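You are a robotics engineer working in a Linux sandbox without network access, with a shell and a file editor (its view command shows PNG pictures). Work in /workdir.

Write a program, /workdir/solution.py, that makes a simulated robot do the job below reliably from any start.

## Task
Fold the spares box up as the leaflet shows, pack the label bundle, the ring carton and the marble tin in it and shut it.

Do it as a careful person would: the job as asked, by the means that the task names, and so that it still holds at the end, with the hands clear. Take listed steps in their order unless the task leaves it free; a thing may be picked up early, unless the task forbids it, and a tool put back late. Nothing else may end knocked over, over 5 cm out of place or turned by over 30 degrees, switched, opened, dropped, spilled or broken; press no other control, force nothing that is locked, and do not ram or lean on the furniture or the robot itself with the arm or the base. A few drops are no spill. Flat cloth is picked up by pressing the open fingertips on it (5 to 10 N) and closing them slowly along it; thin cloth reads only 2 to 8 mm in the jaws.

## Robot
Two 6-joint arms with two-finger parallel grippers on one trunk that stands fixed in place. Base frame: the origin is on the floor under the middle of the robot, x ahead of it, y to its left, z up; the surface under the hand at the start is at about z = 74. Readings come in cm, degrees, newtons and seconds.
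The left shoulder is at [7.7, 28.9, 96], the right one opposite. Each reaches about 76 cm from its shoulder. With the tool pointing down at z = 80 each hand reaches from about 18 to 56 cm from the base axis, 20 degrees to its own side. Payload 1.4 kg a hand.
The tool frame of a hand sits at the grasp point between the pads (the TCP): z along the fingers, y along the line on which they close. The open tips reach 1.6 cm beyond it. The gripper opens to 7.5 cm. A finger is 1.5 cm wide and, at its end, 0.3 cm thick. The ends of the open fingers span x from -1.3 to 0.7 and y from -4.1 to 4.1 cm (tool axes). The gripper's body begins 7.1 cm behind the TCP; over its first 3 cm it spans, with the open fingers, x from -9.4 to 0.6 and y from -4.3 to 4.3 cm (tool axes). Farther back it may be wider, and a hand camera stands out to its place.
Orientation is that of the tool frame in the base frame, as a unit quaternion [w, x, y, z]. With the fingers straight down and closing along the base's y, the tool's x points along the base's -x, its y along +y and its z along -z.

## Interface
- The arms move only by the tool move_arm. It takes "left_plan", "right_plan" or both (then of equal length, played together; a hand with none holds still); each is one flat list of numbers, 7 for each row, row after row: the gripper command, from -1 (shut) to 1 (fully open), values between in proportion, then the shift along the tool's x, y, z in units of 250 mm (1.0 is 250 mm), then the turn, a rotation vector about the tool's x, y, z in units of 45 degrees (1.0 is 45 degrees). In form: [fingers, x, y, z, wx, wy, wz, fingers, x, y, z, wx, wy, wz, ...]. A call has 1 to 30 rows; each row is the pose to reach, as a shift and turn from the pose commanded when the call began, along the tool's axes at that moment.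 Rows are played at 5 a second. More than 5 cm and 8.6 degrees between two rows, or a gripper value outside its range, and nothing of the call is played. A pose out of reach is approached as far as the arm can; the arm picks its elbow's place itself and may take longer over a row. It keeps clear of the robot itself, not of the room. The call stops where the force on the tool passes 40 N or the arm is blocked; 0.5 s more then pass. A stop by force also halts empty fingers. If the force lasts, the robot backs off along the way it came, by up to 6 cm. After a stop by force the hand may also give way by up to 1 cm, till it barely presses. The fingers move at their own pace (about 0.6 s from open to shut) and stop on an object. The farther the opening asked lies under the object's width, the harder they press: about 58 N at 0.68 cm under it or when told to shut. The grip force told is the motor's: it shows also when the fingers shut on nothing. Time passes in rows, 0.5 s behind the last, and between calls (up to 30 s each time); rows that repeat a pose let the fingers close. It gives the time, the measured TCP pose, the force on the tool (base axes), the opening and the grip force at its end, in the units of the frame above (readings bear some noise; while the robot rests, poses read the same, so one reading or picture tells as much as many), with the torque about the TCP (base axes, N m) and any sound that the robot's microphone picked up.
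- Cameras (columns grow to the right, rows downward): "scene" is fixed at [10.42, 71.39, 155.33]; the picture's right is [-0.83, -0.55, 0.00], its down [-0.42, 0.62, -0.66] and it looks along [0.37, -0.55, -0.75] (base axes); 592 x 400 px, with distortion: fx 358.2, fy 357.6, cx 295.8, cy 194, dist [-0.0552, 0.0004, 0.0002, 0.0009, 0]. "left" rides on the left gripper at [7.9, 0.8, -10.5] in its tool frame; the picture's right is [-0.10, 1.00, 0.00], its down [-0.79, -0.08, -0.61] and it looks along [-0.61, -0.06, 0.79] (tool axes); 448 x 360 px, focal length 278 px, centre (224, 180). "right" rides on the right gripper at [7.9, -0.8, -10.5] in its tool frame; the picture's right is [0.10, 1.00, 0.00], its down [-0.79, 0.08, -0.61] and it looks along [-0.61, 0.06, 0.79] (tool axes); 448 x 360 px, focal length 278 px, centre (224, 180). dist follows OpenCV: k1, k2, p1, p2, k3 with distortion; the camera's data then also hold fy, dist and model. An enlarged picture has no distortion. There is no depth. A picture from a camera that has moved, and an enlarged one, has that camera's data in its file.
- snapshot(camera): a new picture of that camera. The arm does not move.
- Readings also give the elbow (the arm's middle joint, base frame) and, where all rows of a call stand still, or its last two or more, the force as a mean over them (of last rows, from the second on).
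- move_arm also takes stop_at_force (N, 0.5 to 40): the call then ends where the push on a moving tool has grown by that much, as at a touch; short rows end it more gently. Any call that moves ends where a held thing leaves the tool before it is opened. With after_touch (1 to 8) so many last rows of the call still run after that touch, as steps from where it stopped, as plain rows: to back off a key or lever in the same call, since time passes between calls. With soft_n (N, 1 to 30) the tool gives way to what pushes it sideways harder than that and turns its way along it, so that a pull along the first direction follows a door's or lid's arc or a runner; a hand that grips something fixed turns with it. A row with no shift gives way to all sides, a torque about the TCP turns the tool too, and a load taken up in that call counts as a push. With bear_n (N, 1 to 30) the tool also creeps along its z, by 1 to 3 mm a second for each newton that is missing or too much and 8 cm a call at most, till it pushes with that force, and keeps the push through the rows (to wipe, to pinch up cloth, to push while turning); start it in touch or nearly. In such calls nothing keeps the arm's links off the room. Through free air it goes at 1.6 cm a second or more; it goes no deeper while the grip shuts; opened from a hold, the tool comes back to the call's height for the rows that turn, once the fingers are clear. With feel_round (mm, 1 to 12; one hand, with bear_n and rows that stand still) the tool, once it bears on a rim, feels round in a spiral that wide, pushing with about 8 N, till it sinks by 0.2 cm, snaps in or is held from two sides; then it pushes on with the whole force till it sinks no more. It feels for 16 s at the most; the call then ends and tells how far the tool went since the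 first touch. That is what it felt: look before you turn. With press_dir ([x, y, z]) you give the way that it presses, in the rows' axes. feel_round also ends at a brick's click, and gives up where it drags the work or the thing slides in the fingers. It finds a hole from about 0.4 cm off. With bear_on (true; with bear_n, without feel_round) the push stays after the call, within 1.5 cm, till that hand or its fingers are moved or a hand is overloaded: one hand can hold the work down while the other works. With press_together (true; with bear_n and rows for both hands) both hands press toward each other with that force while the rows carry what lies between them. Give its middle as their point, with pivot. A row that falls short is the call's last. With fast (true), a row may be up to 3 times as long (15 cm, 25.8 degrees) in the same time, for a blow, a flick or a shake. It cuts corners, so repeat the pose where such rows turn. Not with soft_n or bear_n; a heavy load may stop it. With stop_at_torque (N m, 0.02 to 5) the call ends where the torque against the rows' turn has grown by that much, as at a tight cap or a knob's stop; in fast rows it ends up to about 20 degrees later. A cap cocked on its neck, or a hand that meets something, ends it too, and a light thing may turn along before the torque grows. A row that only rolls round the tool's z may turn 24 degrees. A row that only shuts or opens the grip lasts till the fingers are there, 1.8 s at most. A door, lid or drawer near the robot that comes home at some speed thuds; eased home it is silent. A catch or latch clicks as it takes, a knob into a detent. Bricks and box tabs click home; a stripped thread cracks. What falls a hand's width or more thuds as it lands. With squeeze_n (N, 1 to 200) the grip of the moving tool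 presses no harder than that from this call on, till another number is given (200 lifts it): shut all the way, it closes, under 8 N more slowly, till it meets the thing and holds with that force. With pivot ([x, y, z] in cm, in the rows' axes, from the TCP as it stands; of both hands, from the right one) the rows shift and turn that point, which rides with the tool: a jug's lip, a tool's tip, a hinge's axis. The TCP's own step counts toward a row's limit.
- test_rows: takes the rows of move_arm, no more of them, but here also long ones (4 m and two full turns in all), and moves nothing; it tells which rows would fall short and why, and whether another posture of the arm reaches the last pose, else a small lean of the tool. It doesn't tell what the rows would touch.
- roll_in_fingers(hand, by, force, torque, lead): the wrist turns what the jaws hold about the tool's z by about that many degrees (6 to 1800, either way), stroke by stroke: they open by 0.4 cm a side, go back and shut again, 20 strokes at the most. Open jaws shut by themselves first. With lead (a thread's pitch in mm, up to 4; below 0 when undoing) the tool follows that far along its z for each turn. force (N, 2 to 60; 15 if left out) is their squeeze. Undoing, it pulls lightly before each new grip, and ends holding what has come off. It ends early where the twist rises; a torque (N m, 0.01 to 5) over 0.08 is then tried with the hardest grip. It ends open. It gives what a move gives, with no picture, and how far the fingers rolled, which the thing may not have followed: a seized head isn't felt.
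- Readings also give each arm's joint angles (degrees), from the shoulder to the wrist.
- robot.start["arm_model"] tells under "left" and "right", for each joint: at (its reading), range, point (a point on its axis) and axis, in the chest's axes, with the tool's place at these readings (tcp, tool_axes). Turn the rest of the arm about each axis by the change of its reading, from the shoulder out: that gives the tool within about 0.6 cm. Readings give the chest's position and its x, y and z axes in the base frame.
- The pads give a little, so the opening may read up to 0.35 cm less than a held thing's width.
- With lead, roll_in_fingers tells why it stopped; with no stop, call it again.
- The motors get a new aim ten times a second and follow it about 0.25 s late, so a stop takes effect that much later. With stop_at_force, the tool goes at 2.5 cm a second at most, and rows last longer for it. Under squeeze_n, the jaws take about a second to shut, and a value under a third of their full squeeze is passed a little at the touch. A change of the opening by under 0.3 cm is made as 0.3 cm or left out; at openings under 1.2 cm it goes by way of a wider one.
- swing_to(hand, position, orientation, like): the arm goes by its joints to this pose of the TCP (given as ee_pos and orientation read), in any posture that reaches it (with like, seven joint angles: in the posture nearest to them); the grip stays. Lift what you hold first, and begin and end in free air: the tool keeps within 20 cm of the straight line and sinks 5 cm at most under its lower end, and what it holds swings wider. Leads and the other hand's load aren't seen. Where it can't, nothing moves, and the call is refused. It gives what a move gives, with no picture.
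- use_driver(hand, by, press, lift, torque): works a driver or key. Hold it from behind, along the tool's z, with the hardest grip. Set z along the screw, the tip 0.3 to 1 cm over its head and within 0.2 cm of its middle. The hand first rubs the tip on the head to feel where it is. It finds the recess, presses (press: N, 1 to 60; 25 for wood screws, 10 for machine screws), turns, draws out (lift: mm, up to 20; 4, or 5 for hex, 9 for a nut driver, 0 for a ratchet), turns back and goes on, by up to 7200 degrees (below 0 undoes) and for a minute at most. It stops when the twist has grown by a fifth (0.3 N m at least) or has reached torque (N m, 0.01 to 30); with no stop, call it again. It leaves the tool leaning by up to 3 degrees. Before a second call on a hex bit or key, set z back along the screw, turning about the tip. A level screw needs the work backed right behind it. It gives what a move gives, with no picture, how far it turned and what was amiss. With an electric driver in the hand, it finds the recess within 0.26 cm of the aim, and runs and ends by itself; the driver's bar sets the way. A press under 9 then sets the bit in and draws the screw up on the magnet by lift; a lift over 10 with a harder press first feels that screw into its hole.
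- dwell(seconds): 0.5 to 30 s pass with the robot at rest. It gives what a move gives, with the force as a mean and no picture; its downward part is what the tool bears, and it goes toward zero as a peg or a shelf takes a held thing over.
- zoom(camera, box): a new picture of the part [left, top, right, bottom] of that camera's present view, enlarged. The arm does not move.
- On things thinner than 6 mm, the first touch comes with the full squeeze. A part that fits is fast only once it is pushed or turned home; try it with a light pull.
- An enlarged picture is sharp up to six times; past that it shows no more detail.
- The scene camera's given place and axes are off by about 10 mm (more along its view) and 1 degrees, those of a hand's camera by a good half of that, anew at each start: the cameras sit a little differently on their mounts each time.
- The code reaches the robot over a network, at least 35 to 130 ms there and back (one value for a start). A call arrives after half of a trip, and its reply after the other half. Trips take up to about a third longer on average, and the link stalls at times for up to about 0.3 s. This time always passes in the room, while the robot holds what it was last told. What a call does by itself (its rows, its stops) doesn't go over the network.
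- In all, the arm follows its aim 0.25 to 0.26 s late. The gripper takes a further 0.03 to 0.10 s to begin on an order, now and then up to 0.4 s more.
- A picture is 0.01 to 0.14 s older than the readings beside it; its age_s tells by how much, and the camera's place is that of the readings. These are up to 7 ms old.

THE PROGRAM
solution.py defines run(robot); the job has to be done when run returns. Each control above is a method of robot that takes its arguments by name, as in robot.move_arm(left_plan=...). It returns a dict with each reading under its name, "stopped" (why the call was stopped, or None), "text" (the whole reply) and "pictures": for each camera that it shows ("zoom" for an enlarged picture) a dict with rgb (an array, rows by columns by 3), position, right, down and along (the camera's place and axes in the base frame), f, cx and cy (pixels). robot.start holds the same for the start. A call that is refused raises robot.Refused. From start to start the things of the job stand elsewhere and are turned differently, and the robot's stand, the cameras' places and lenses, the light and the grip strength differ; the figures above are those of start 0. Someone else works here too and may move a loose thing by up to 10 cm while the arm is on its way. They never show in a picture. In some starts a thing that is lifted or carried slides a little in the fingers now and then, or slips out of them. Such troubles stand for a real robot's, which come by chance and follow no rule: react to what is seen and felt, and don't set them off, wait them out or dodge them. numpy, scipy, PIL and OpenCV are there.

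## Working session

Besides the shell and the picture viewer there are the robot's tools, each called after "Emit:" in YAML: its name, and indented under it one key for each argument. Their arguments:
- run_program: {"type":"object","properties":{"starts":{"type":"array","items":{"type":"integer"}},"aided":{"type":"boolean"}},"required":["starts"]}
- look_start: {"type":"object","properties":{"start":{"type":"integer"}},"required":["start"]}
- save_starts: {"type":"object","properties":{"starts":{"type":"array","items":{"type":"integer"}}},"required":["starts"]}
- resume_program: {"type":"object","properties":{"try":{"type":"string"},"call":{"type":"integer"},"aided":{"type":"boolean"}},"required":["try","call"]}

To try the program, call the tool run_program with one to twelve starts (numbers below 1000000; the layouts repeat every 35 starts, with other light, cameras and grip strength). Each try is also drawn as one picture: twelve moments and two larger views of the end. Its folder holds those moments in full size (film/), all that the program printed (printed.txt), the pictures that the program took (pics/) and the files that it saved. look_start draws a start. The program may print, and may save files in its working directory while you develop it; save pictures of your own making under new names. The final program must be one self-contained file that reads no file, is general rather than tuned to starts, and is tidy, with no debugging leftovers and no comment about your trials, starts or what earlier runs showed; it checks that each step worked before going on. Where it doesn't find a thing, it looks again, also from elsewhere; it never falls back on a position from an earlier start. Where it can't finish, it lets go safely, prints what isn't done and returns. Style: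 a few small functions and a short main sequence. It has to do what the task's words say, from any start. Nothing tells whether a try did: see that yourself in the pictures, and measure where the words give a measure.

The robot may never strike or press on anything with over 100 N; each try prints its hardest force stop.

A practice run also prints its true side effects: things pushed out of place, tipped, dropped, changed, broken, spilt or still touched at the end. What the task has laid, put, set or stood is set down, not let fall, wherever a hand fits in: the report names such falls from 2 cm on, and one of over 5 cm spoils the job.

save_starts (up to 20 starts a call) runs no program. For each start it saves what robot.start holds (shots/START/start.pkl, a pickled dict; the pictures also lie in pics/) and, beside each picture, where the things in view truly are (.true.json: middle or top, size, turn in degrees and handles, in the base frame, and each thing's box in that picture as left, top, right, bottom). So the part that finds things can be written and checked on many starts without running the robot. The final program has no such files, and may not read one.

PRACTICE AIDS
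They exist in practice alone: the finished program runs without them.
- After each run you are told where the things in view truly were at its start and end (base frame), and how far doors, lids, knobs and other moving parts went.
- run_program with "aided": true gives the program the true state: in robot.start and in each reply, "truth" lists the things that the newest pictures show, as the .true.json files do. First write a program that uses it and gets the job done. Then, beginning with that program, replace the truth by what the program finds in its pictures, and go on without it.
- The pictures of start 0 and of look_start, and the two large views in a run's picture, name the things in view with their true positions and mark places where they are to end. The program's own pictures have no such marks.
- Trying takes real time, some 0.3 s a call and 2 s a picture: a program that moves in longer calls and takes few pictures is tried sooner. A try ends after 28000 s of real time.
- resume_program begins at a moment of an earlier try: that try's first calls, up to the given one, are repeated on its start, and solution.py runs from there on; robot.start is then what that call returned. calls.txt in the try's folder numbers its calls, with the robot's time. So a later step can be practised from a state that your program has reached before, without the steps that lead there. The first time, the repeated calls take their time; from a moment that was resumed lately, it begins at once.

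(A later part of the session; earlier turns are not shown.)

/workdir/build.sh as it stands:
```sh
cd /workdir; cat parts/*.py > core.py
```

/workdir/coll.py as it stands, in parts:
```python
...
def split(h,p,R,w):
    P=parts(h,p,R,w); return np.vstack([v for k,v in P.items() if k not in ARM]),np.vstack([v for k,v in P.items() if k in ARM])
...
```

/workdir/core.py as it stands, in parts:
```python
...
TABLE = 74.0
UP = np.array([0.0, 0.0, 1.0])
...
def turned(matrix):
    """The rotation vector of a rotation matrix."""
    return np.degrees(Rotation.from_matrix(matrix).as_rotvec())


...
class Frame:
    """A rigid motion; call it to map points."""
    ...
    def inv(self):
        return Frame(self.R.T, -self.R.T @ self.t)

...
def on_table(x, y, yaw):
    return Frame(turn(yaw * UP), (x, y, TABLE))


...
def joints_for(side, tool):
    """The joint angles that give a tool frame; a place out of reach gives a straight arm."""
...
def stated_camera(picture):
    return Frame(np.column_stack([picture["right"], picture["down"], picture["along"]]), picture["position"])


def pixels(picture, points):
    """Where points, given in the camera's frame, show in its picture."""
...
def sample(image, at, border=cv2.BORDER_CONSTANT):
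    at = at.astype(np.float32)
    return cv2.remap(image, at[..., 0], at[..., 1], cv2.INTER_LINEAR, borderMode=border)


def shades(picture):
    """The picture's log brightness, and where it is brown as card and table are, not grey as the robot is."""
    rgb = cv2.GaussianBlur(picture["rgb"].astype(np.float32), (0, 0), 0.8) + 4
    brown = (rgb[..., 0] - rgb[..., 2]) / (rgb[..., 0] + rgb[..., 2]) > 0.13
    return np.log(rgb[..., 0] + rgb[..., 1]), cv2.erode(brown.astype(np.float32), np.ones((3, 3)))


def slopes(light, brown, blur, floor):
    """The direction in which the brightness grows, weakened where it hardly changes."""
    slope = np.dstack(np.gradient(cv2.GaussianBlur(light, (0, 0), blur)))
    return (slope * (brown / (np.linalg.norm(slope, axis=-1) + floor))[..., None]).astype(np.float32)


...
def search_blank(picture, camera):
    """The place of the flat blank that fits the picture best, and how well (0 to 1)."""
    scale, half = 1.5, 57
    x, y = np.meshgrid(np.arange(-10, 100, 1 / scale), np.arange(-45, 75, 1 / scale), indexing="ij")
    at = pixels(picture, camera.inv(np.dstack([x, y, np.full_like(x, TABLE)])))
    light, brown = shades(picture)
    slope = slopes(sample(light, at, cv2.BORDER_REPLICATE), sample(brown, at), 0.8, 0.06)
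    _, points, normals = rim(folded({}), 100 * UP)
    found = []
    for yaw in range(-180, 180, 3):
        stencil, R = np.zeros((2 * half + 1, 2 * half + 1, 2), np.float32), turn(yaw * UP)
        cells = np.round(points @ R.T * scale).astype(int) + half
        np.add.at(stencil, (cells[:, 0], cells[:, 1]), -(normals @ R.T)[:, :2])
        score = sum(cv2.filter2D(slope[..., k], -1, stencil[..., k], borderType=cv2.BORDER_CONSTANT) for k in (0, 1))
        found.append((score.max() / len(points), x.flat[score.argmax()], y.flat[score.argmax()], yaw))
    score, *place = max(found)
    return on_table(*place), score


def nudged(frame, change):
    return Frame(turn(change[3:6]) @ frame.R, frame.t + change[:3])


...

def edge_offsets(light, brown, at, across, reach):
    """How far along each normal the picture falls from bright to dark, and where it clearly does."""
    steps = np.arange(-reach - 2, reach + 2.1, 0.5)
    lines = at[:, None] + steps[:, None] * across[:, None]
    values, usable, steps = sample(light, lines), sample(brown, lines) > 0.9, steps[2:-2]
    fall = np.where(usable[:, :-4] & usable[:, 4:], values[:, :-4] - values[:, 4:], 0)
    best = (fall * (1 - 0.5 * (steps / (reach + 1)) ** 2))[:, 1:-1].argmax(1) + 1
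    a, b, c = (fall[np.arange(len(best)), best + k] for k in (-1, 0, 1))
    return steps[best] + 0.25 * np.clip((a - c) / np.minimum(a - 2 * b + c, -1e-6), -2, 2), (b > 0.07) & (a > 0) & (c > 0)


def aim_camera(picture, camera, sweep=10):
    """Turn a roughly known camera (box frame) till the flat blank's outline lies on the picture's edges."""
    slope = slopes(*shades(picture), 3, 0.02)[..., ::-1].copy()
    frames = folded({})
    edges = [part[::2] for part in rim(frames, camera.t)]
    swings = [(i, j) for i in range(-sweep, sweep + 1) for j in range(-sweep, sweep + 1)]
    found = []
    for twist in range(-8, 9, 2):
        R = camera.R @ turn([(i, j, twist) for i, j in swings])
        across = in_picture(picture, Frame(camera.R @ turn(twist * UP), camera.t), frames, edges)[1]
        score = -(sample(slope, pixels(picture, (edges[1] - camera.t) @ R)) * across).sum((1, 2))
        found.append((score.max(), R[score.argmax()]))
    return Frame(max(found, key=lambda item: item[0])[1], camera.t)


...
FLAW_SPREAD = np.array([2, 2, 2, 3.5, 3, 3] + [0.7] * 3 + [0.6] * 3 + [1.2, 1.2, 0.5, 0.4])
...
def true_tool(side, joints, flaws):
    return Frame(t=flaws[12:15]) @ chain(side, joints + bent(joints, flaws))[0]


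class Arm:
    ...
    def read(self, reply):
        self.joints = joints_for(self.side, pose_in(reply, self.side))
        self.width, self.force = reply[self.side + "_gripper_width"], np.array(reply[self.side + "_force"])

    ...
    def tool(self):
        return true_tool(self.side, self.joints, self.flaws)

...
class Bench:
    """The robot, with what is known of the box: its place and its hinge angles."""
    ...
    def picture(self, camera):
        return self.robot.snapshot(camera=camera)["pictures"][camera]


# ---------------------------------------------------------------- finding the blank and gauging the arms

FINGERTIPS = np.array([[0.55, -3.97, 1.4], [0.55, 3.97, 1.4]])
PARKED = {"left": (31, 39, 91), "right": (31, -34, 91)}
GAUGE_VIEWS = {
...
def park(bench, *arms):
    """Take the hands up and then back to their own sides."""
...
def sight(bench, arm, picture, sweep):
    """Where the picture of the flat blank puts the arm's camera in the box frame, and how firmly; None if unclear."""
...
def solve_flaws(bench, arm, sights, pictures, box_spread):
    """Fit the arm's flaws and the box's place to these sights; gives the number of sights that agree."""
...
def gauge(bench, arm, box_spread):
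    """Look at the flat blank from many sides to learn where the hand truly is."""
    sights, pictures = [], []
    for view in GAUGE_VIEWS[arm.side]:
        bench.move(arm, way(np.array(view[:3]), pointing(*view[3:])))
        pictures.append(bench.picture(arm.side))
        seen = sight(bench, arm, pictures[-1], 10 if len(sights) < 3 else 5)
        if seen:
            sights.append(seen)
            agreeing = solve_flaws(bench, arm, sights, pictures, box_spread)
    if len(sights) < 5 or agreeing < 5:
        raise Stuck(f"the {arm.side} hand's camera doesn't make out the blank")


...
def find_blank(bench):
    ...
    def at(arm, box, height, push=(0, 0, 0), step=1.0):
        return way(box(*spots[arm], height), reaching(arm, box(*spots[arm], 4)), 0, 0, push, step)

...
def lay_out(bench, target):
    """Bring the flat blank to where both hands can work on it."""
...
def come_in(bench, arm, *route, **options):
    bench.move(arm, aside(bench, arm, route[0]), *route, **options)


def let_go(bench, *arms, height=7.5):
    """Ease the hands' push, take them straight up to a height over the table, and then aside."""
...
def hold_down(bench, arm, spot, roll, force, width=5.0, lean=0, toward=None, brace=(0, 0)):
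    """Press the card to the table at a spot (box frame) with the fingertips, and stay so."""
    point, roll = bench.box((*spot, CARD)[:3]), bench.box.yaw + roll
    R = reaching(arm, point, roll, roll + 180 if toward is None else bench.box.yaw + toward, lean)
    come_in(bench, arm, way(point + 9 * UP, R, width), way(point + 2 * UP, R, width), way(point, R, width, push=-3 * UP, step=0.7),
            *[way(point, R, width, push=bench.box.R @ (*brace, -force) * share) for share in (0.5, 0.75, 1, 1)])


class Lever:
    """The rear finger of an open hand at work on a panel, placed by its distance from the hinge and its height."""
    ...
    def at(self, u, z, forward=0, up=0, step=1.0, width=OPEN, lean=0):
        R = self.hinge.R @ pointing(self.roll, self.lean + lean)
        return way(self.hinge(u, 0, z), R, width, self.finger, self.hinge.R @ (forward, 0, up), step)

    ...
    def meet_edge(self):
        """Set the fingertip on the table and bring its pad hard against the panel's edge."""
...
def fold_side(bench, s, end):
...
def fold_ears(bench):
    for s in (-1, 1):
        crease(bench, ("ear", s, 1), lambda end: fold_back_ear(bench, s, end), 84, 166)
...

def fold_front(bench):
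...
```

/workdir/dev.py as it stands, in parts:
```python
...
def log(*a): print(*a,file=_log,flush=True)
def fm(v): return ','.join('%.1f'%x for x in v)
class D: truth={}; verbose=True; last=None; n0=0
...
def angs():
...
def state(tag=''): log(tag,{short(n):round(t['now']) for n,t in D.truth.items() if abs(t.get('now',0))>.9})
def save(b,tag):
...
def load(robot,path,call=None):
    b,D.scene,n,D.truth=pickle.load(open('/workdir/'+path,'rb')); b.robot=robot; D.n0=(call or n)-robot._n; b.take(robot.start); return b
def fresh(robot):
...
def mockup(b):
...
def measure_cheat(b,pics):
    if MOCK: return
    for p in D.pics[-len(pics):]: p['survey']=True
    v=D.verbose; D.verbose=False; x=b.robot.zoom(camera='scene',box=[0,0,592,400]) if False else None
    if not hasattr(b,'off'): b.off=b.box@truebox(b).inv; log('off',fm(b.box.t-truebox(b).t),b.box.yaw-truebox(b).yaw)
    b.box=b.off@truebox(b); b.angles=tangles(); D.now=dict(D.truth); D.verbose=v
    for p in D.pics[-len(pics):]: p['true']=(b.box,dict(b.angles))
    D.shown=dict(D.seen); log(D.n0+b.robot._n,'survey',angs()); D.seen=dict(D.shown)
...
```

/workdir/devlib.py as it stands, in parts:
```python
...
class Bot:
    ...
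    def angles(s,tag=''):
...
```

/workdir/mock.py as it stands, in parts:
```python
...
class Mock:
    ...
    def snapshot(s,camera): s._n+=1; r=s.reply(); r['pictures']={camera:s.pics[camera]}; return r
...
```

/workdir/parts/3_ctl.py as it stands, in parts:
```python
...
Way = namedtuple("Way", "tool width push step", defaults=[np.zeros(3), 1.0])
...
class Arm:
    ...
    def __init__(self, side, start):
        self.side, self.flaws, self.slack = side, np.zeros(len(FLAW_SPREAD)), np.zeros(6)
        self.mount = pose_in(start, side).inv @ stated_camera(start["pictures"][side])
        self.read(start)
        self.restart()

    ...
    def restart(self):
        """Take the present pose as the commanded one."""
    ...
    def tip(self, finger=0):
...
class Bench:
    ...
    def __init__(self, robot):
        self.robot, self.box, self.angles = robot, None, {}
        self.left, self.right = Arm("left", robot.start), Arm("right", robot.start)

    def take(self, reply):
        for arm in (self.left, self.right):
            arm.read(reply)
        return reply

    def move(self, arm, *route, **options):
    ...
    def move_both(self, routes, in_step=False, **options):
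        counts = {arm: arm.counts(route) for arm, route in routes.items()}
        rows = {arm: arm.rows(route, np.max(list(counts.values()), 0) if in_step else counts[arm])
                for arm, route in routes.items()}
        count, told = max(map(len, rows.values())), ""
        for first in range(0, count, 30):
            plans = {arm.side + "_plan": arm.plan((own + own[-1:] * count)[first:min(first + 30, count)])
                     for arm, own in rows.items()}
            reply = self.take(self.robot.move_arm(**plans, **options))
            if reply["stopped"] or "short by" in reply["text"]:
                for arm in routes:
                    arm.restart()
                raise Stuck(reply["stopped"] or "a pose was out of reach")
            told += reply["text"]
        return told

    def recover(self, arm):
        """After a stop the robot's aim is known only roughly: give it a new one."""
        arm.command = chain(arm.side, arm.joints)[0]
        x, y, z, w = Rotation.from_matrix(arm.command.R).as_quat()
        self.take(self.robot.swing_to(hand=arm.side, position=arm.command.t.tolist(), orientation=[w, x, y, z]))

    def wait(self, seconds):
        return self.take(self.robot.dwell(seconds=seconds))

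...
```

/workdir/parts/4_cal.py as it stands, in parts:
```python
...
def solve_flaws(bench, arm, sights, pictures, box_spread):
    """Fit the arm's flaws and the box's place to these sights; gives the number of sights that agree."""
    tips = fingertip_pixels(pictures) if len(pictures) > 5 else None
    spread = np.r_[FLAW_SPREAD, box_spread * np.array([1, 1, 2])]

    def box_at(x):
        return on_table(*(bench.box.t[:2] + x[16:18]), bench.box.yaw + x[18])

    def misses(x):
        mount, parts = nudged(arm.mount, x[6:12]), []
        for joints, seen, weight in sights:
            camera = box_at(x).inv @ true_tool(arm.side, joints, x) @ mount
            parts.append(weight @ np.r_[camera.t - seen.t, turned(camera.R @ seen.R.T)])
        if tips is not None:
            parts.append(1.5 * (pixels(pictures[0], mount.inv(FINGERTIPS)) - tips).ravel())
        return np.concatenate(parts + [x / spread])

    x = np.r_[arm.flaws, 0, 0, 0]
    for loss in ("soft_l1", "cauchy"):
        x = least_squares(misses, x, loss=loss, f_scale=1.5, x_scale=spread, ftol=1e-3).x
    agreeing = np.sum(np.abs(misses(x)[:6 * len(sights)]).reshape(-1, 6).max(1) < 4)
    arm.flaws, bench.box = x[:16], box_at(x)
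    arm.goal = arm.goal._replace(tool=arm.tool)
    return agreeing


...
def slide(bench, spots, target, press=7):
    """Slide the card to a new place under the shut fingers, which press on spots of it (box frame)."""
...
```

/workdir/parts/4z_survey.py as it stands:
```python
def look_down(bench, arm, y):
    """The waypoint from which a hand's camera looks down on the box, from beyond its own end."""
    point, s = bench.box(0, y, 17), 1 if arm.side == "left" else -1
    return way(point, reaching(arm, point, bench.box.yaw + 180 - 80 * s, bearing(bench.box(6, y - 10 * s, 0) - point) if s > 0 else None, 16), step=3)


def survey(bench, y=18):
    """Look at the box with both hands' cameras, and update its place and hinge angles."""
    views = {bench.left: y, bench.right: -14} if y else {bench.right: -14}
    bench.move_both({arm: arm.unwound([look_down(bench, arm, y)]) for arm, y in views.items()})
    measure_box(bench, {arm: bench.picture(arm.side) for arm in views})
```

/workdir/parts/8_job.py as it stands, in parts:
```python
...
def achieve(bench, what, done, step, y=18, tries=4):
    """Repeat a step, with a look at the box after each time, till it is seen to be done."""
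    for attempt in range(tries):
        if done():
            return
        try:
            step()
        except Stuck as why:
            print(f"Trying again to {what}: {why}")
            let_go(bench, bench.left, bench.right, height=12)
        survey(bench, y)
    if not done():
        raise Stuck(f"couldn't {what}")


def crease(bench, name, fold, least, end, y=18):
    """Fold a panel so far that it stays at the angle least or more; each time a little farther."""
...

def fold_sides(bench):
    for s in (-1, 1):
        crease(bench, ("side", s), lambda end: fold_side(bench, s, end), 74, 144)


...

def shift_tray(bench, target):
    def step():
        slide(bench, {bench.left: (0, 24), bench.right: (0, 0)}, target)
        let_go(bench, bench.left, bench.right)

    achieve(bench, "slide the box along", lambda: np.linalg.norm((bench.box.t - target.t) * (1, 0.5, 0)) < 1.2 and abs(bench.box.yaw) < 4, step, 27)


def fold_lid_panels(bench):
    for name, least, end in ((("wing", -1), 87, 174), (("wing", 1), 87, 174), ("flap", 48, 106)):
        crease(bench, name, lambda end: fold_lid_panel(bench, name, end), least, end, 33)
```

View /workdir/my/a.png

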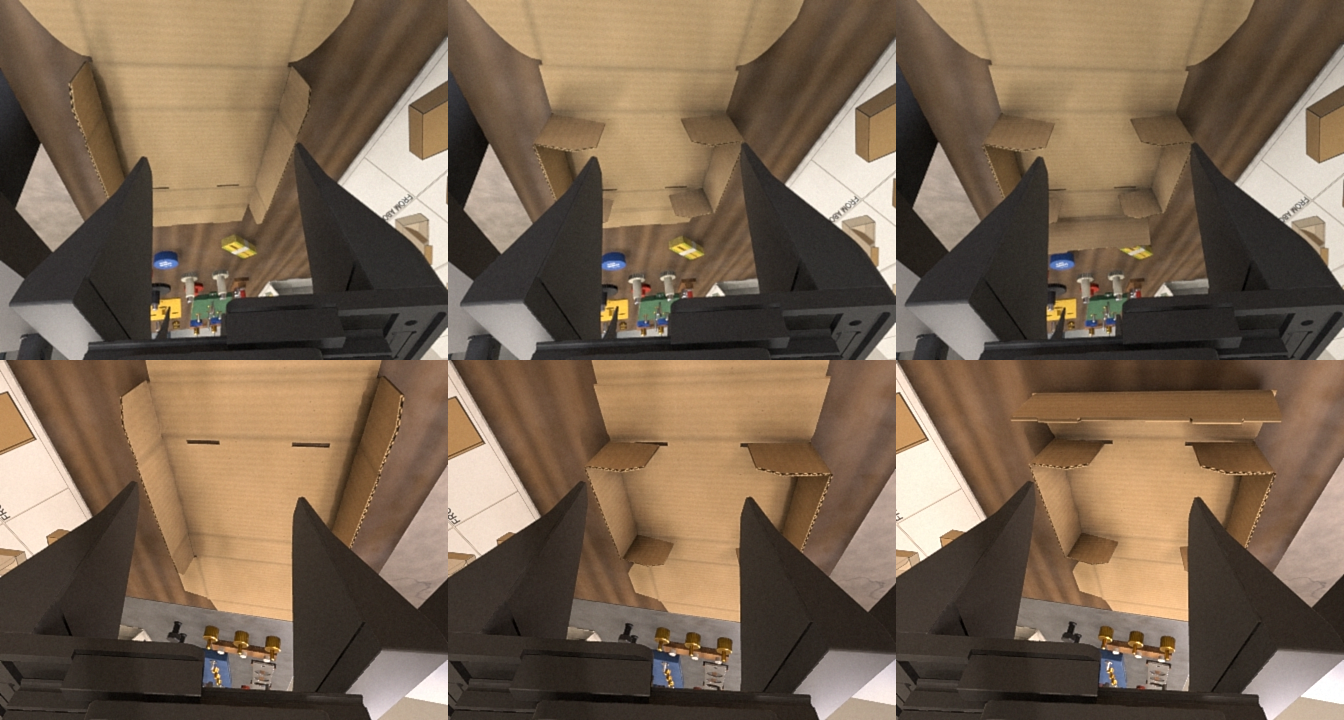

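```bash
cd /workdir && cat > t21.py <<'EOF'
import sys,pickle; sys.path.insert(0,'/workdir')
from core import *
FINGER_HULL=np.array([(x,y,z) for x,z,thick in ((0.7,1.7,0.5),(-1.3,1.7,0.5),(0.7,-5.5,2.5),(-9.6,-5.5,2.5)) for y in (3.75,3.75+thick)])
ims=[]
for s,k in ((6,5),(0,40),(12,41),(17,30),(17,31),(0,41)):
    P=pickle.load(open(f'runs/088_start{s}/pics.pkl','rb')); p=P[min(k,len(P)-1)]; pic=p['pic']
    mount=p['hands'][p['cam']][0].inv@p['camera']; im=pic['rgb'].copy()
    for sg in (-1,1):
        h=cv2.convexHull(pixels(pic,mount.inv(FINGER_HULL*(1,sg,1))).astype(np.int32)); cv2.polylines(im,[h],True,(0,255,0))
    cv2.polylines(im,[pixels(pic,mount.inv(np.array([(0.7,-7,-6),(0.7,7,-6)]))).astype(np.int32)],False,(255,0,0))
    cv2.polylines(im,[pixels(pic,mount.inv(np.array([(-9.6,-7,-6),(-9.6,7,-6)]))).astype(np.int32)],False,(255,255,0))
    ims.append(cv2.resize(im,(336,270),interpolation=cv2.INTER_AREA))
cv2.imwrite('my/a.png',np.vstack([np.hstack(ims[:3]),np.hstack(ims[3:])])[...,::-1])
EOF
python3 t21.py
```

```text
(no output)
```

View /workdir/my/a.png

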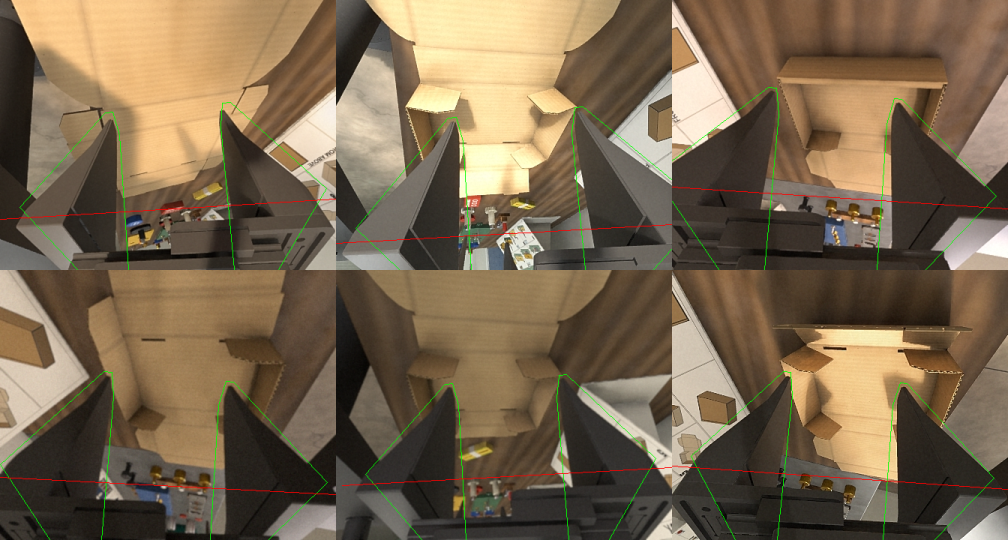

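```bash
cd /workdir && python3 - <<'EOF'
s=open('parts/2_vis.py').read()
i=s.index("def shades"); j=s.index("def slopes")
s=s[:i]+'''def brightness(picture):
    """The picture's log brightness, less its greyness, so that the card stands out from whatever lies behind it."""
    rgb = cv2.GaussianBlur(picture["rgb"].astype(np.float32), (0, 0), 0.8)
    return np.log(np.maximum(rgb[..., 0] + 0.5 * rgb[..., 1] - 0.8 * rgb[..., 2], 0) + 8)


def brown_parts(picture):
    """Where the picture is brown, as card and table are, and not grey, as the robot is."""
    rgb = cv2.GaussianBlur(picture["rgb"].astype(np.float32), (0, 0), 0.8) + 4
    return cv2.erode(np.float32((rgb[..., 0] - rgb[..., 2]) / (rgb[..., 0] + rgb[..., 2]) > 0.13), np.ones((3, 3)))


FINGER_HULL = np.array([(x, y, z) for x, z, thick in ((0.7, 1.7, 0.5), (-1.3, 1.7, 0.5), (0.7, -5.5, 2.5), (-9.6, -5.5, 2.5))
                        for y in (0, thick)])


def past_fingers(picture, mount, width):
    """Where a hand's picture isn't taken up by the hand itself."""
    clear = np.ones(picture["rgb"].shape[:2], np.float32)
    clear[int(0.75 * len(clear)):] = 0
    for s in (-1, 1):
        corners = pixels(picture, mount.inv((FINGER_HULL + (0, width / 2, 0)) * (1, s, 1)))
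        cv2.fillConvexPoly(clear, cv2.convexHull(np.int32(corners)), 0)
    return cv2.erode(clear, np.ones((11, 11)))


'''+s[j:]
s=s.replace("def slopes(light, brown, blur, floor)","def slopes(light, usable, blur, floor)").replace("(brown / (np.linalg","(usable / (np.linalg")
s=s.replace('''    light, brown = shades(picture)
    slope = slopes(sample(light, at, cv2.BORDER_REPLICATE), sample(brown, at), 0.8, 0.06)''','''    slope = slopes(sample(brightness(picture), at, cv2.BORDER_REPLICATE), sample(brown_parts(picture), at), 0.8, 0.06)''')
s=s.replace("def edge_offsets(light, brown,","def edge_offsets(light, clear,").replace("sample(brown, lines)","sample(clear, lines)")
s=s.replace("slopes(*shades(picture), 3, 0.02)",'slopes(brightness(picture), picture["clear"], 3, 0.02)')
s=s.replace("    light, brown = shades(picture)\n    x, prior = np.zeros(len(spread)), np.diag","    light, x, prior = brightness(picture), np.zeros(len(spread)), np.diag").replace("edge_offsets(light, brown, at,",'edge_offsets(light, picture["clear"], at,')
open('parts/2_vis.py','w').write(s)
s=open('parts/3_ctl.py').read()
s=s.replace('''        return self.robot.snapshot(camera=camera)["pictures"][camera]
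''','''        return self.robot.snapshot(camera=camera)["pictures"][camera]

    def look(self, arm):
        """A picture from a hand's camera, with that camera's true frame and the part that the hand leaves clear."""
        picture = self.picture(arm.side)
        return dict(picture, camera=arm.camera, clear=past_fingers(picture, arm.tool.inv @ arm.camera, arm.width))
''')
open('parts/3_ctl.py','w').write(s)
s=open('parts/4_cal.py').read()
s=s.replace("bench.picture(arm.side)","bench.look(arm)")
open('parts/4_cal.py','w').write(s)
EOF
sh build.sh; cat > t19.py <<'EOF'
import sys,pickle; sys.path.insert(0,'/workdir')
import core; from core import *
np.set_printoptions(precision=2,suppress=True,linewidth=200)
class R: pass
for s in (6,0,12,17):
  P=[p for p in pickle.load(open(f'runs/088_start{s}/pics.pkl','rb')) if 'true' not in p and p['cam']!='scene']
  r=R(); r.start=pickle.load(open(f'shots/{s}/start.pkl','rb')); b=Bench(r)
  for side,G,sp in (('left',P[-8:] if s==6 else P[-16:-8],2.5),('right',[] if s==6 else P[-8:],.01)):
    if not G: continue
    a=getattr(b,side); sights=[]; pics=[]; ms=[]
    if side=='left': b.box=G[0]['box']
    for p in G:
        a.joints=joints_for(side,stated_camera(p['pic'])@a.mount.inv)
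        if not pics:   # flaws as view_blank left them
            a.flaws=least_squares(lambda x:np.r_[(lambda c:np.r_[c.t-p['camera'].t,turned(c.R@p['camera'].R.T)])(true_tool(side,a.joints,x)@nudged(a.mount,x[6:12]))*20,x/FLAW_SPREAD],a.flaws).x
        pic=dict(p['pic'],clear=past_fingers(p['pic'],a.tool.inv@a.camera,7.5)); pics.append(pic)
        f=core.fit_edges
        def g(*k): x=f(*k); ms.append(len(x[2])); return x
        core.fit_edges=g; seen=sight(b,a,pic,10 if len(sights)<3 else 5); core.fit_edges=f
        if seen: sights.append(seen); ag=solve_flaws(b,a,sights,pics,sp)
    res=[]
    for j,seen,w in sights:
        c=b.box.inv@true_tool(side,j,a.flaws)@nudged(a.mount,a.flaws[6:12]); res.append(abs(w@np.r_[c.t-seen.t,turned(c.R@seen.R.T)]).max())
    print(s,side,ms,ag,np.array(res).round(1),b.box.t[:2],round(b.box.yaw,1),a.flaws)
EOF
python3 t19.py
```

```text
6 left [94, 65, 136, 79, 96, 84, 138, 80] 7 [1.  2.2 1.6 1.7 1.5 4.1 1.2 1.2] [36.88 13.74] 3.0 [ 0.   -1.4   1.64 -2.14  0.5  -1.09  0.56 -0.06 -0.35 -0.55 -0.61 -0.24  0.01 -0.   -0.14 -0.28]
0 left [94, 77, 134, 75, 99, 81, 117, 67] 7 [2.5 4.7 3.7 2.6 2.3 2.7 1.2 1.4] [37.95 14.19] 3.8 [-0.01  0.81  2.23 -2.23  0.87  0.82 -0.28 -0.92  0.95 -0.5   0.    0.02  0.01 -0.01  0.47 -1.81]
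0 right [269, 167, 110, 242, 169, 94, 105, 98] 5 [5.8 3.1 5.5 3.  3.4 2.8 4.8 3.2] [37.95 14.19] 3.8 [ 0.47  0.7   1.   -0.79 -1.57 -1.55 -0.06 -0.32 -0.27  0.6  -0.04 -0.4  -0.14  0.22  0.18 -1.02]
12 left [95, 90, 154, 103, 90, 98, 128, 90] 8 [1.4 2.1 1.4 3.  1.5 2.6 1.4 1. ] [37.59 14.25] -3.9 [-0.01 -0.8   1.68 -1.67 -1.49  1.02  0.02  0.1  -0.11 -0.3  -0.3  -0.15  0.01 -0.01  0.02 -0.57]
12 right [265, 129, 96, 220, 151, 88, 122, 101] 7 [2.6 2.2 1.5 0.8 1.4 2.5 5.5 3.9] [37.6  14.25] -3.9 [-0.53  0.42  1.18 -1.8   0.37  2.85 -1.1   0.32  0.18 -0.18 -0.7  -0.52 -0.67 -0.45  0.33 -1.19]
17 left [94, 87, 156, 102, 88, 116, 128, 87] 5 [4.1 5.7 6.5 2.2 2.2 2.  2.5 2.3] [37.42 14.09] -3.5 [-0.02  2.45  2.31 -4.92 -1.93  0.24  0.29  0.   -0.5   0.26  0.02 -0.16  0.01 -0.01  1.04 -2.49]
17 right [259, 201, 112, 228, 168, 83, 115, 104] 4 [6.6 4.7 6.9 2.1 2.3 6.3 3.7 2.5] [37.42 14.09] -3.5 [-0.37  0.51  0.72 -1.44  0.33 -2.69 -0.27 -0.1   0.35 -0.27 -0.65 -0.08 -0.54 -0.54  0.29 -0.72]
```

```bash
cd /workdir && grep -H -E "^(found|laid|off)" runs/088*/log.txt; grep -m1 -H "survey" runs/088*/log.txt | cut -c1-100; sed -i 's/^class R: pass/class R: pass\nif len(sys.argv)>1: core.brightness=lambda p:np.log(cv2.GaussianBlur(p["rgb"].astype(np.float32),(0,0),0.8)[...,:2].sum(-1)+8)/' t19.py; python3 t19.py old | cut -c1-120; python3 -c "
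import pickle
p=pickle.load(open('runs/088_start17/pics.pkl','rb'))[8]['pic']; print({k:v for k,v in p.items() if k!='rgb'})"
```

```text
runs/088_start0/log.txt:found 41.9,14.3,74.0 29.461743647521974 
runs/088_start0/log.txt:laid 38.0,15.0,74.0 2.744193343864907 
runs/088_start0/log.txt:off -0.6,0.3,0.0 -0.2762444908629811
runs/088_start12/log.txt:found 36.6,8.6,74.0 -14.953155246663401 
runs/088_start12/log.txt:laid 37.8,14.4,74.0 -1.810355607831844 
runs/088_start12/log.txt:off -0.6,-0.3,0.0 0.40460738543666963
runs/088_start17/log.txt:found 38.1,15.6,74.0 -10.028362902568675 
runs/088_start17/log.txt:laid 37.7,14.6,74.0 -2.3737741176732228 
runs/088_start17/log.txt:off -0.4,-0.6,0.0 0.08355352781550973
runs/088_start6/log.txt:found 41.8,6.4,74.0 14.119219764331453 
runs/088_start6/log.txt:laid 37.7,14.1,74.0 0.9784933217450107 
runs/088_start0/log.txt:68 survey 
runs/088_start12/log.txt:56 survey 
runs/088_start17/log.txt:50 survey 
6 left [94, 60, 133, 79, 94, 69, 141, 81] 7 [1.1 1.8 1.4 1.8 1.4 4.6 1.3 1.2] [36.89 13.74] 3.0 [ 0.   -1.31  1.39 -1.9 
0 left [93, 73, 135, 75, 99, 71, 117, 71] 7 [1.  5.3 3.6 2.  2.4 3.  1.7 1.5] [37.95 14.21] 3.9 [-0.02  0.84  2.53 -2.62
0 right [265, 152, 106, 240, 169, 94, 104, 100] 5 [5.9 3.1 5.4 2.9 3.3 2.8 4.8 3.4] [37.95 14.21] 3.9 [ 0.6   0.66  1.02
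12 left [94, 89, 153, 103, 91, 95, 128, 88] 8 [1.5 2.  1.4 3.  1.5 2.6 1.4 1. ] [37.6  14.25] -3.9 [-0.01 -0.8   1.65 -1
12 right [249, 82, 108, 222, 149, 87, 121, 100] 6 [ 1.7 16.3  1.8  1.1  1.7  2.6  5.1  3.1] [37.6  14.25] -3.9 [-0.85  0
17 left [94, 84, 155, 102, 88, 115, 127, 73] 5 [4.1 5.7 6.6 2.2 2.2 2.1 2.4 2.2] [37.43 14.09] -3.5 [-0.02  2.54  2.29 -
17 right [249, 178, 108, 230, 169, 84, 105, 102] 4 [6.5 4.9 6.8 2.  2.2 6.3 3.9 2.4] [37.43 14.09] -3.5 [-0.37  0.48  0.
{'position': array([28.81, 18.53, 94.85]), 'right': array([-0.2933,  0.933 , -0.2084]), 'down': array([0.9434, 0.3177, 0.0945]), 'along': array([ 0.1544, -0.1689, -0.9735]), 'f': 278.4, 'cx': 224.0, 'cy': 180.0, 'age_s': 0.114}
```

```bash
cd /workdir && sed -i 's/reshape(-1, 6).max(1) < 4)/reshape(-1, 6).max(1) < 8)/' parts/4_cal.py && python3 - <<'EOF'
s=open('parts/8_job.py').read()
s=s.replace('''            print(f"Trying again to {what}: {why}")
''','''            print(f"Trying again to {what}: {why}")
            bench.recover()
''')
s=s.replace('''        crease(bench, ("side", s), lambda end: fold_side(bench, s, end), 74, 144)
''','''        line_up(bench, 15)
        crease(bench, ("side", s), lambda end: fold_side(bench, s, end), 82, 158)
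    line_up(bench, 15)
''')
i=s.index("def shift_tray"); j=s.index("def fold_lid_panels")
s=s[:i]+s[j:]
s=s.replace('''def fold_sides''','''def line_up(bench, y, x=37.5, yaw=0):
    """Slide the box to where the next step needs it, unless it lies there."""
    target = on_table(x, y, yaw)

    def step():
        slide(bench, {bench.left: (0, 24), bench.right: (0, 0 if bench.angles.get("front", 0) > 5 else -12)}, target)
        let_go(bench, bench.left, bench.right)

    achieve(bench, "slide the box into place", lambda: np.linalg.norm((bench.box.t - target.t) * (1, 0.5, 0)) < 1.3
            and abs(bench.box.yaw - yaw) < 4, step, 18 if y > 10 else 27)


def fold_sides''')
open('parts/8_job.py','w').write(s)
s=open('parts/3_ctl.py').read()
i=s.index("    def recover"); j=s.index("    def wait")
s=s[:i]+'''    def recover(self):
        """After a stop the robot's aim is known only roughly: lift the hands a little and give it a new one."""
        for arm in (self.left, self.right):
            if arm.stopped:
                self.move(arm, Way(Frame(t=2 * UP) @ arm.tool, arm.width))
                arm.restart()
                x, y, z, w = Rotation.from_matrix(arm.command.R).as_quat()
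                self.take(self.robot.swing_to(hand=arm.side, position=arm.command.t.tolist(), orientation=[w, x, y, z]))
                arm.stopped = False

'''+s[j:]
s=s.replace('''                for arm in routes:
                    arm.restart()
                raise''','''                for arm in (self.left, self.right):
                    arm.restart()
                    arm.stopped = True
                raise''')
s=s.replace("self.side, self.flaws, self.slack = side, np.zeros(len(FLAW_SPREAD)), np.zeros(6)","self.side, self.flaws, self.slack, self.stopped = side, np.zeros(len(FLAW_SPREAD)), np.zeros(6), False")
open('parts/3_ctl.py','w').write(s)
EOF
sh build.sh; grep -n "STUCK" -A6 runs/088_start12/log.txt | cut -c1-200 | tail -12;  grep -h -o "stopped in row[^\[]*" runs/*/log.txt | sed 's/row [0-9]*//' | cut -c1-220 | sort | uniq -c | sort -rn | head
cat > solution.py <<'EOF'
import sys; sys.path.insert(0,'/workdir')
from dev import *
core.measure_box=measure_cheat
@guard
def run(robot):
    b=fresh(robot); mockup(b); D.verbose=False
    for s in (-1,1): fold_side(b,s,165); log(robot._n)
EOF
FF=1 GAP=2 python3 mock.py 17; GAP=2 python3 mock.py 17; cat tmp/log.txt
```

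```text
198:STUCK stopped in row 11 (right hand): the arm was blocked; the commanded pose is now the measured one []
199-269 let_go l -10.1,23.3,11.7 e0.0,0.1,-0.3 F-2,0,-1 w3.0 r 2.7,-16.1,12.0 e-0.1,-0.1,0.0 F3,1,-1 w0.0 [39.8,6.0 -3] 
200-270 survey l -0.0,32.9,16.5 e-0.0,-0.1,-0.5 F-4,-1,-1 w7.5 r -0.4,-14.2,16.7 e-0.4,-0.2,-0.3 F-3,-2,-2 w7.5 
201-272 survey 
202-273 fold_lid_ l -11.4,23.2,10.1 e-0.1,0.2,-0.1 F2,1,-0 w3.0 
203-275 come_in r -0.2,19.5,-0.1 e-1.2,0.0,-0.3 F-2,-7,16 w0.0 [39.9,6.3 -3] 
204-276 come_in l -11.4,23.0,3.7 e-0.8,-0.0,-0.2 F-0,1,1 w5.0 
      2 stopped in  (right hand): the arm was blocked; the commanded pose is now the measured one 
      2 stopped in  (left hand): the arm was blocked (hand on something outside); the commanded pose is now the measured one')
      2 stopped in  (left hand): the arm was blocked (hand on something outside); the commanded pose is now the measured one 
      1 stopped in  (right hand): the arm was blocked; the commanded pose is now the measured one')
      1 stopped in  (right hand): the arm was blocked; the commanded pose is now the measured one
      1 stopped in  (right hand): the arm was blocked (hand on something outside); the commanded pose is now the measured one')
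      1 stopped in  (right hand): the arm was blocked (hand on something outside); the commanded pose is now the measured one 
      1 stopped in  (right hand): the arm was blocked (hand on something outside); the commanded pose is now the measured one
      1 stopped in  (left hand): the held thing left the tool; the commanded pose is now the measured one')
      1 stopped in  (left hand): the held thing left the tool; the commanded pose is now the measured one 
call 11 hands 1.7 18 fore wrist
call 12 hands 1.8 0 fore wrist
start 17 calls 33
start 17 calls 33
17
33
```

```bash
cd /workdir && python3 - <<'EOF'
s=open('parts/3_ctl.py').read()
i=s.index("    def recover"); j=s.index("    def wait")
s=s[:i]+'''    def recover(self):
        """After a stop the robot's aim is known only roughly: lift the hands and give it a new one."""
        if self.stopped:
            arms, self.stopped = (self.left, self.right), False
            self.move_both({arm: [Way(Frame(t=max(TABLE + 12 - arm.tip()[2], 0) * UP) @ arm.tool, arm.width)] for arm in arms})
            for arm in arms:
                arm.restart()
                x, y, z, w = Rotation.from_matrix(arm.command.R).as_quat()
                self.take(self.robot.swing_to(hand=arm.side, position=arm.command.t.tolist(), orientation=[w, x, y, z]))

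'''+s[j:]
s=s.replace('''                    arm.restart()
                    arm.stopped = True
''','''                    arm.restart()
                self.stopped = True
''')
s=s.replace("self.side, self.flaws, self.slack, self.stopped = side, np.zeros(len(FLAW_SPREAD)), np.zeros(6), False","self.side, self.flaws, self.slack = side, np.zeros(len(FLAW_SPREAD)), np.zeros(6)")
s=s.replace("self.robot, self.box, self.angles = robot, None, {}","self.robot, self.box, self.angles, self.stopped = robot, None, {}, False")
open('parts/3_ctl.py','w').write(s)
s=open('parts/4z_survey.py').read()
s=s.replace("16), step=3)","16), 0, step=3)").replace("{arm: bench.picture(arm.side) for arm in views}","[bench.look(arm) for arm in views]")
open('parts/4z_survey.py','w').write(s)
s=open('dev.py').read()
s=s.replace("b.robot=robot; D.n0=(call","b.robot=robot; b.stopped=False; D.n0=(call")
s=s.replace("    for p in D.pics[-len(pics):]: p['true']=(b.box,dict(b.angles))","    for p,q in zip(D.pics[-len(pics):],pics): p['true']=(b.box,dict(b.angles)); p['pic']=q")
open('dev.py','w').write(s)
EOF
sh build.sh; cat > solution.py <<'EOF'
import sys; sys.path.insert(0,'/workdir')
from dev import *
core.measure_box=measure_cheat
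def an(): return D.now.get('left side',{}).get('now',-1)
def trial(L,grip):
    L.grip=grip; at,length=L.at,L.length
    L.meet_edge(); u,z=L.tip(); shift=u+length
    def e(angle):
        c, s, up = np.cos(np.radians(angle)), np.sin(np.radians(angle)), np.interp(angle, (0, 2, 12), (-1.5, 1, 2.7))
        return at(shift - length * c, z + length * s, grip * c + up * s, up * c - 0.7 * grip * s)
    a0=0; out=[]
    for top in range(8,40,3):
        L.move(*map(e,np.linspace(a0,top,2))); a0=top; out.append('%s(%.0f)'%(an(),(L.hinge.R.T@L.arm.force)[0]))
        if L.tip()[0]>shift-length+1.7 or an()>15.5: break
    log('NOTE grip',grip,'u %.1f z %.1f'%(u,z),*out)
    if an()>5: L.move(e(a0*.5),e(2),at(-6.3,0))
    else: L.move(at(L.tip()[0]-1,4.5))
    L.move(at(-6.5,3)); return float(out[-1].split('(')[0])>15
def probe(b):
    hold_down(b, b.left, (6, 0), 260, 18, 0, 28, 255, (-3, 0))
    L=Lever(b, b.right, ("side", -1), -4.5, 5.3, -90, 5.3, 10.5)
    come_in(b, L.arm, L.at(2 - L.length, 8, step=2.5, width=3), L.at(1 - L.length, 3.5, step=2, width=5))
    for g in (5,7,9):
        if trial(L,g): break
    let_go(b,b.left,b.right); survey(b)
_pry=Lever.pry
def pry(L,e): h=_pry(L,e); log('NOTE pry %.1f'%h); return h
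Lever.pry=pry
@guard
def run(robot):
    b=fresh(robot); D.verbose=False
    find_blank(b); log('found',fm(b.box.t),b.box.yaw,angs())
    lay_out(b,on_table(37.5,15,0)); log('laid',fm(b.box.t),b.box.yaw,angs())
    park(b,b.right); gauge(b,b.left,2.5); park(b,b.left); gauge(b,b.right,.01); park(b,b.right)
    survey(b); save(b,'cal'); line_up(b,15); probe(b); D.verbose=True
    fold_sides(b); save(b,'sides')
    fold_ears(b); save(b,'ears')
    fold_front(b); save(b,'front')
    line_up(b,3,37.2); save(b,'shifted'); state()
EOF
```

```text
(no output)
```

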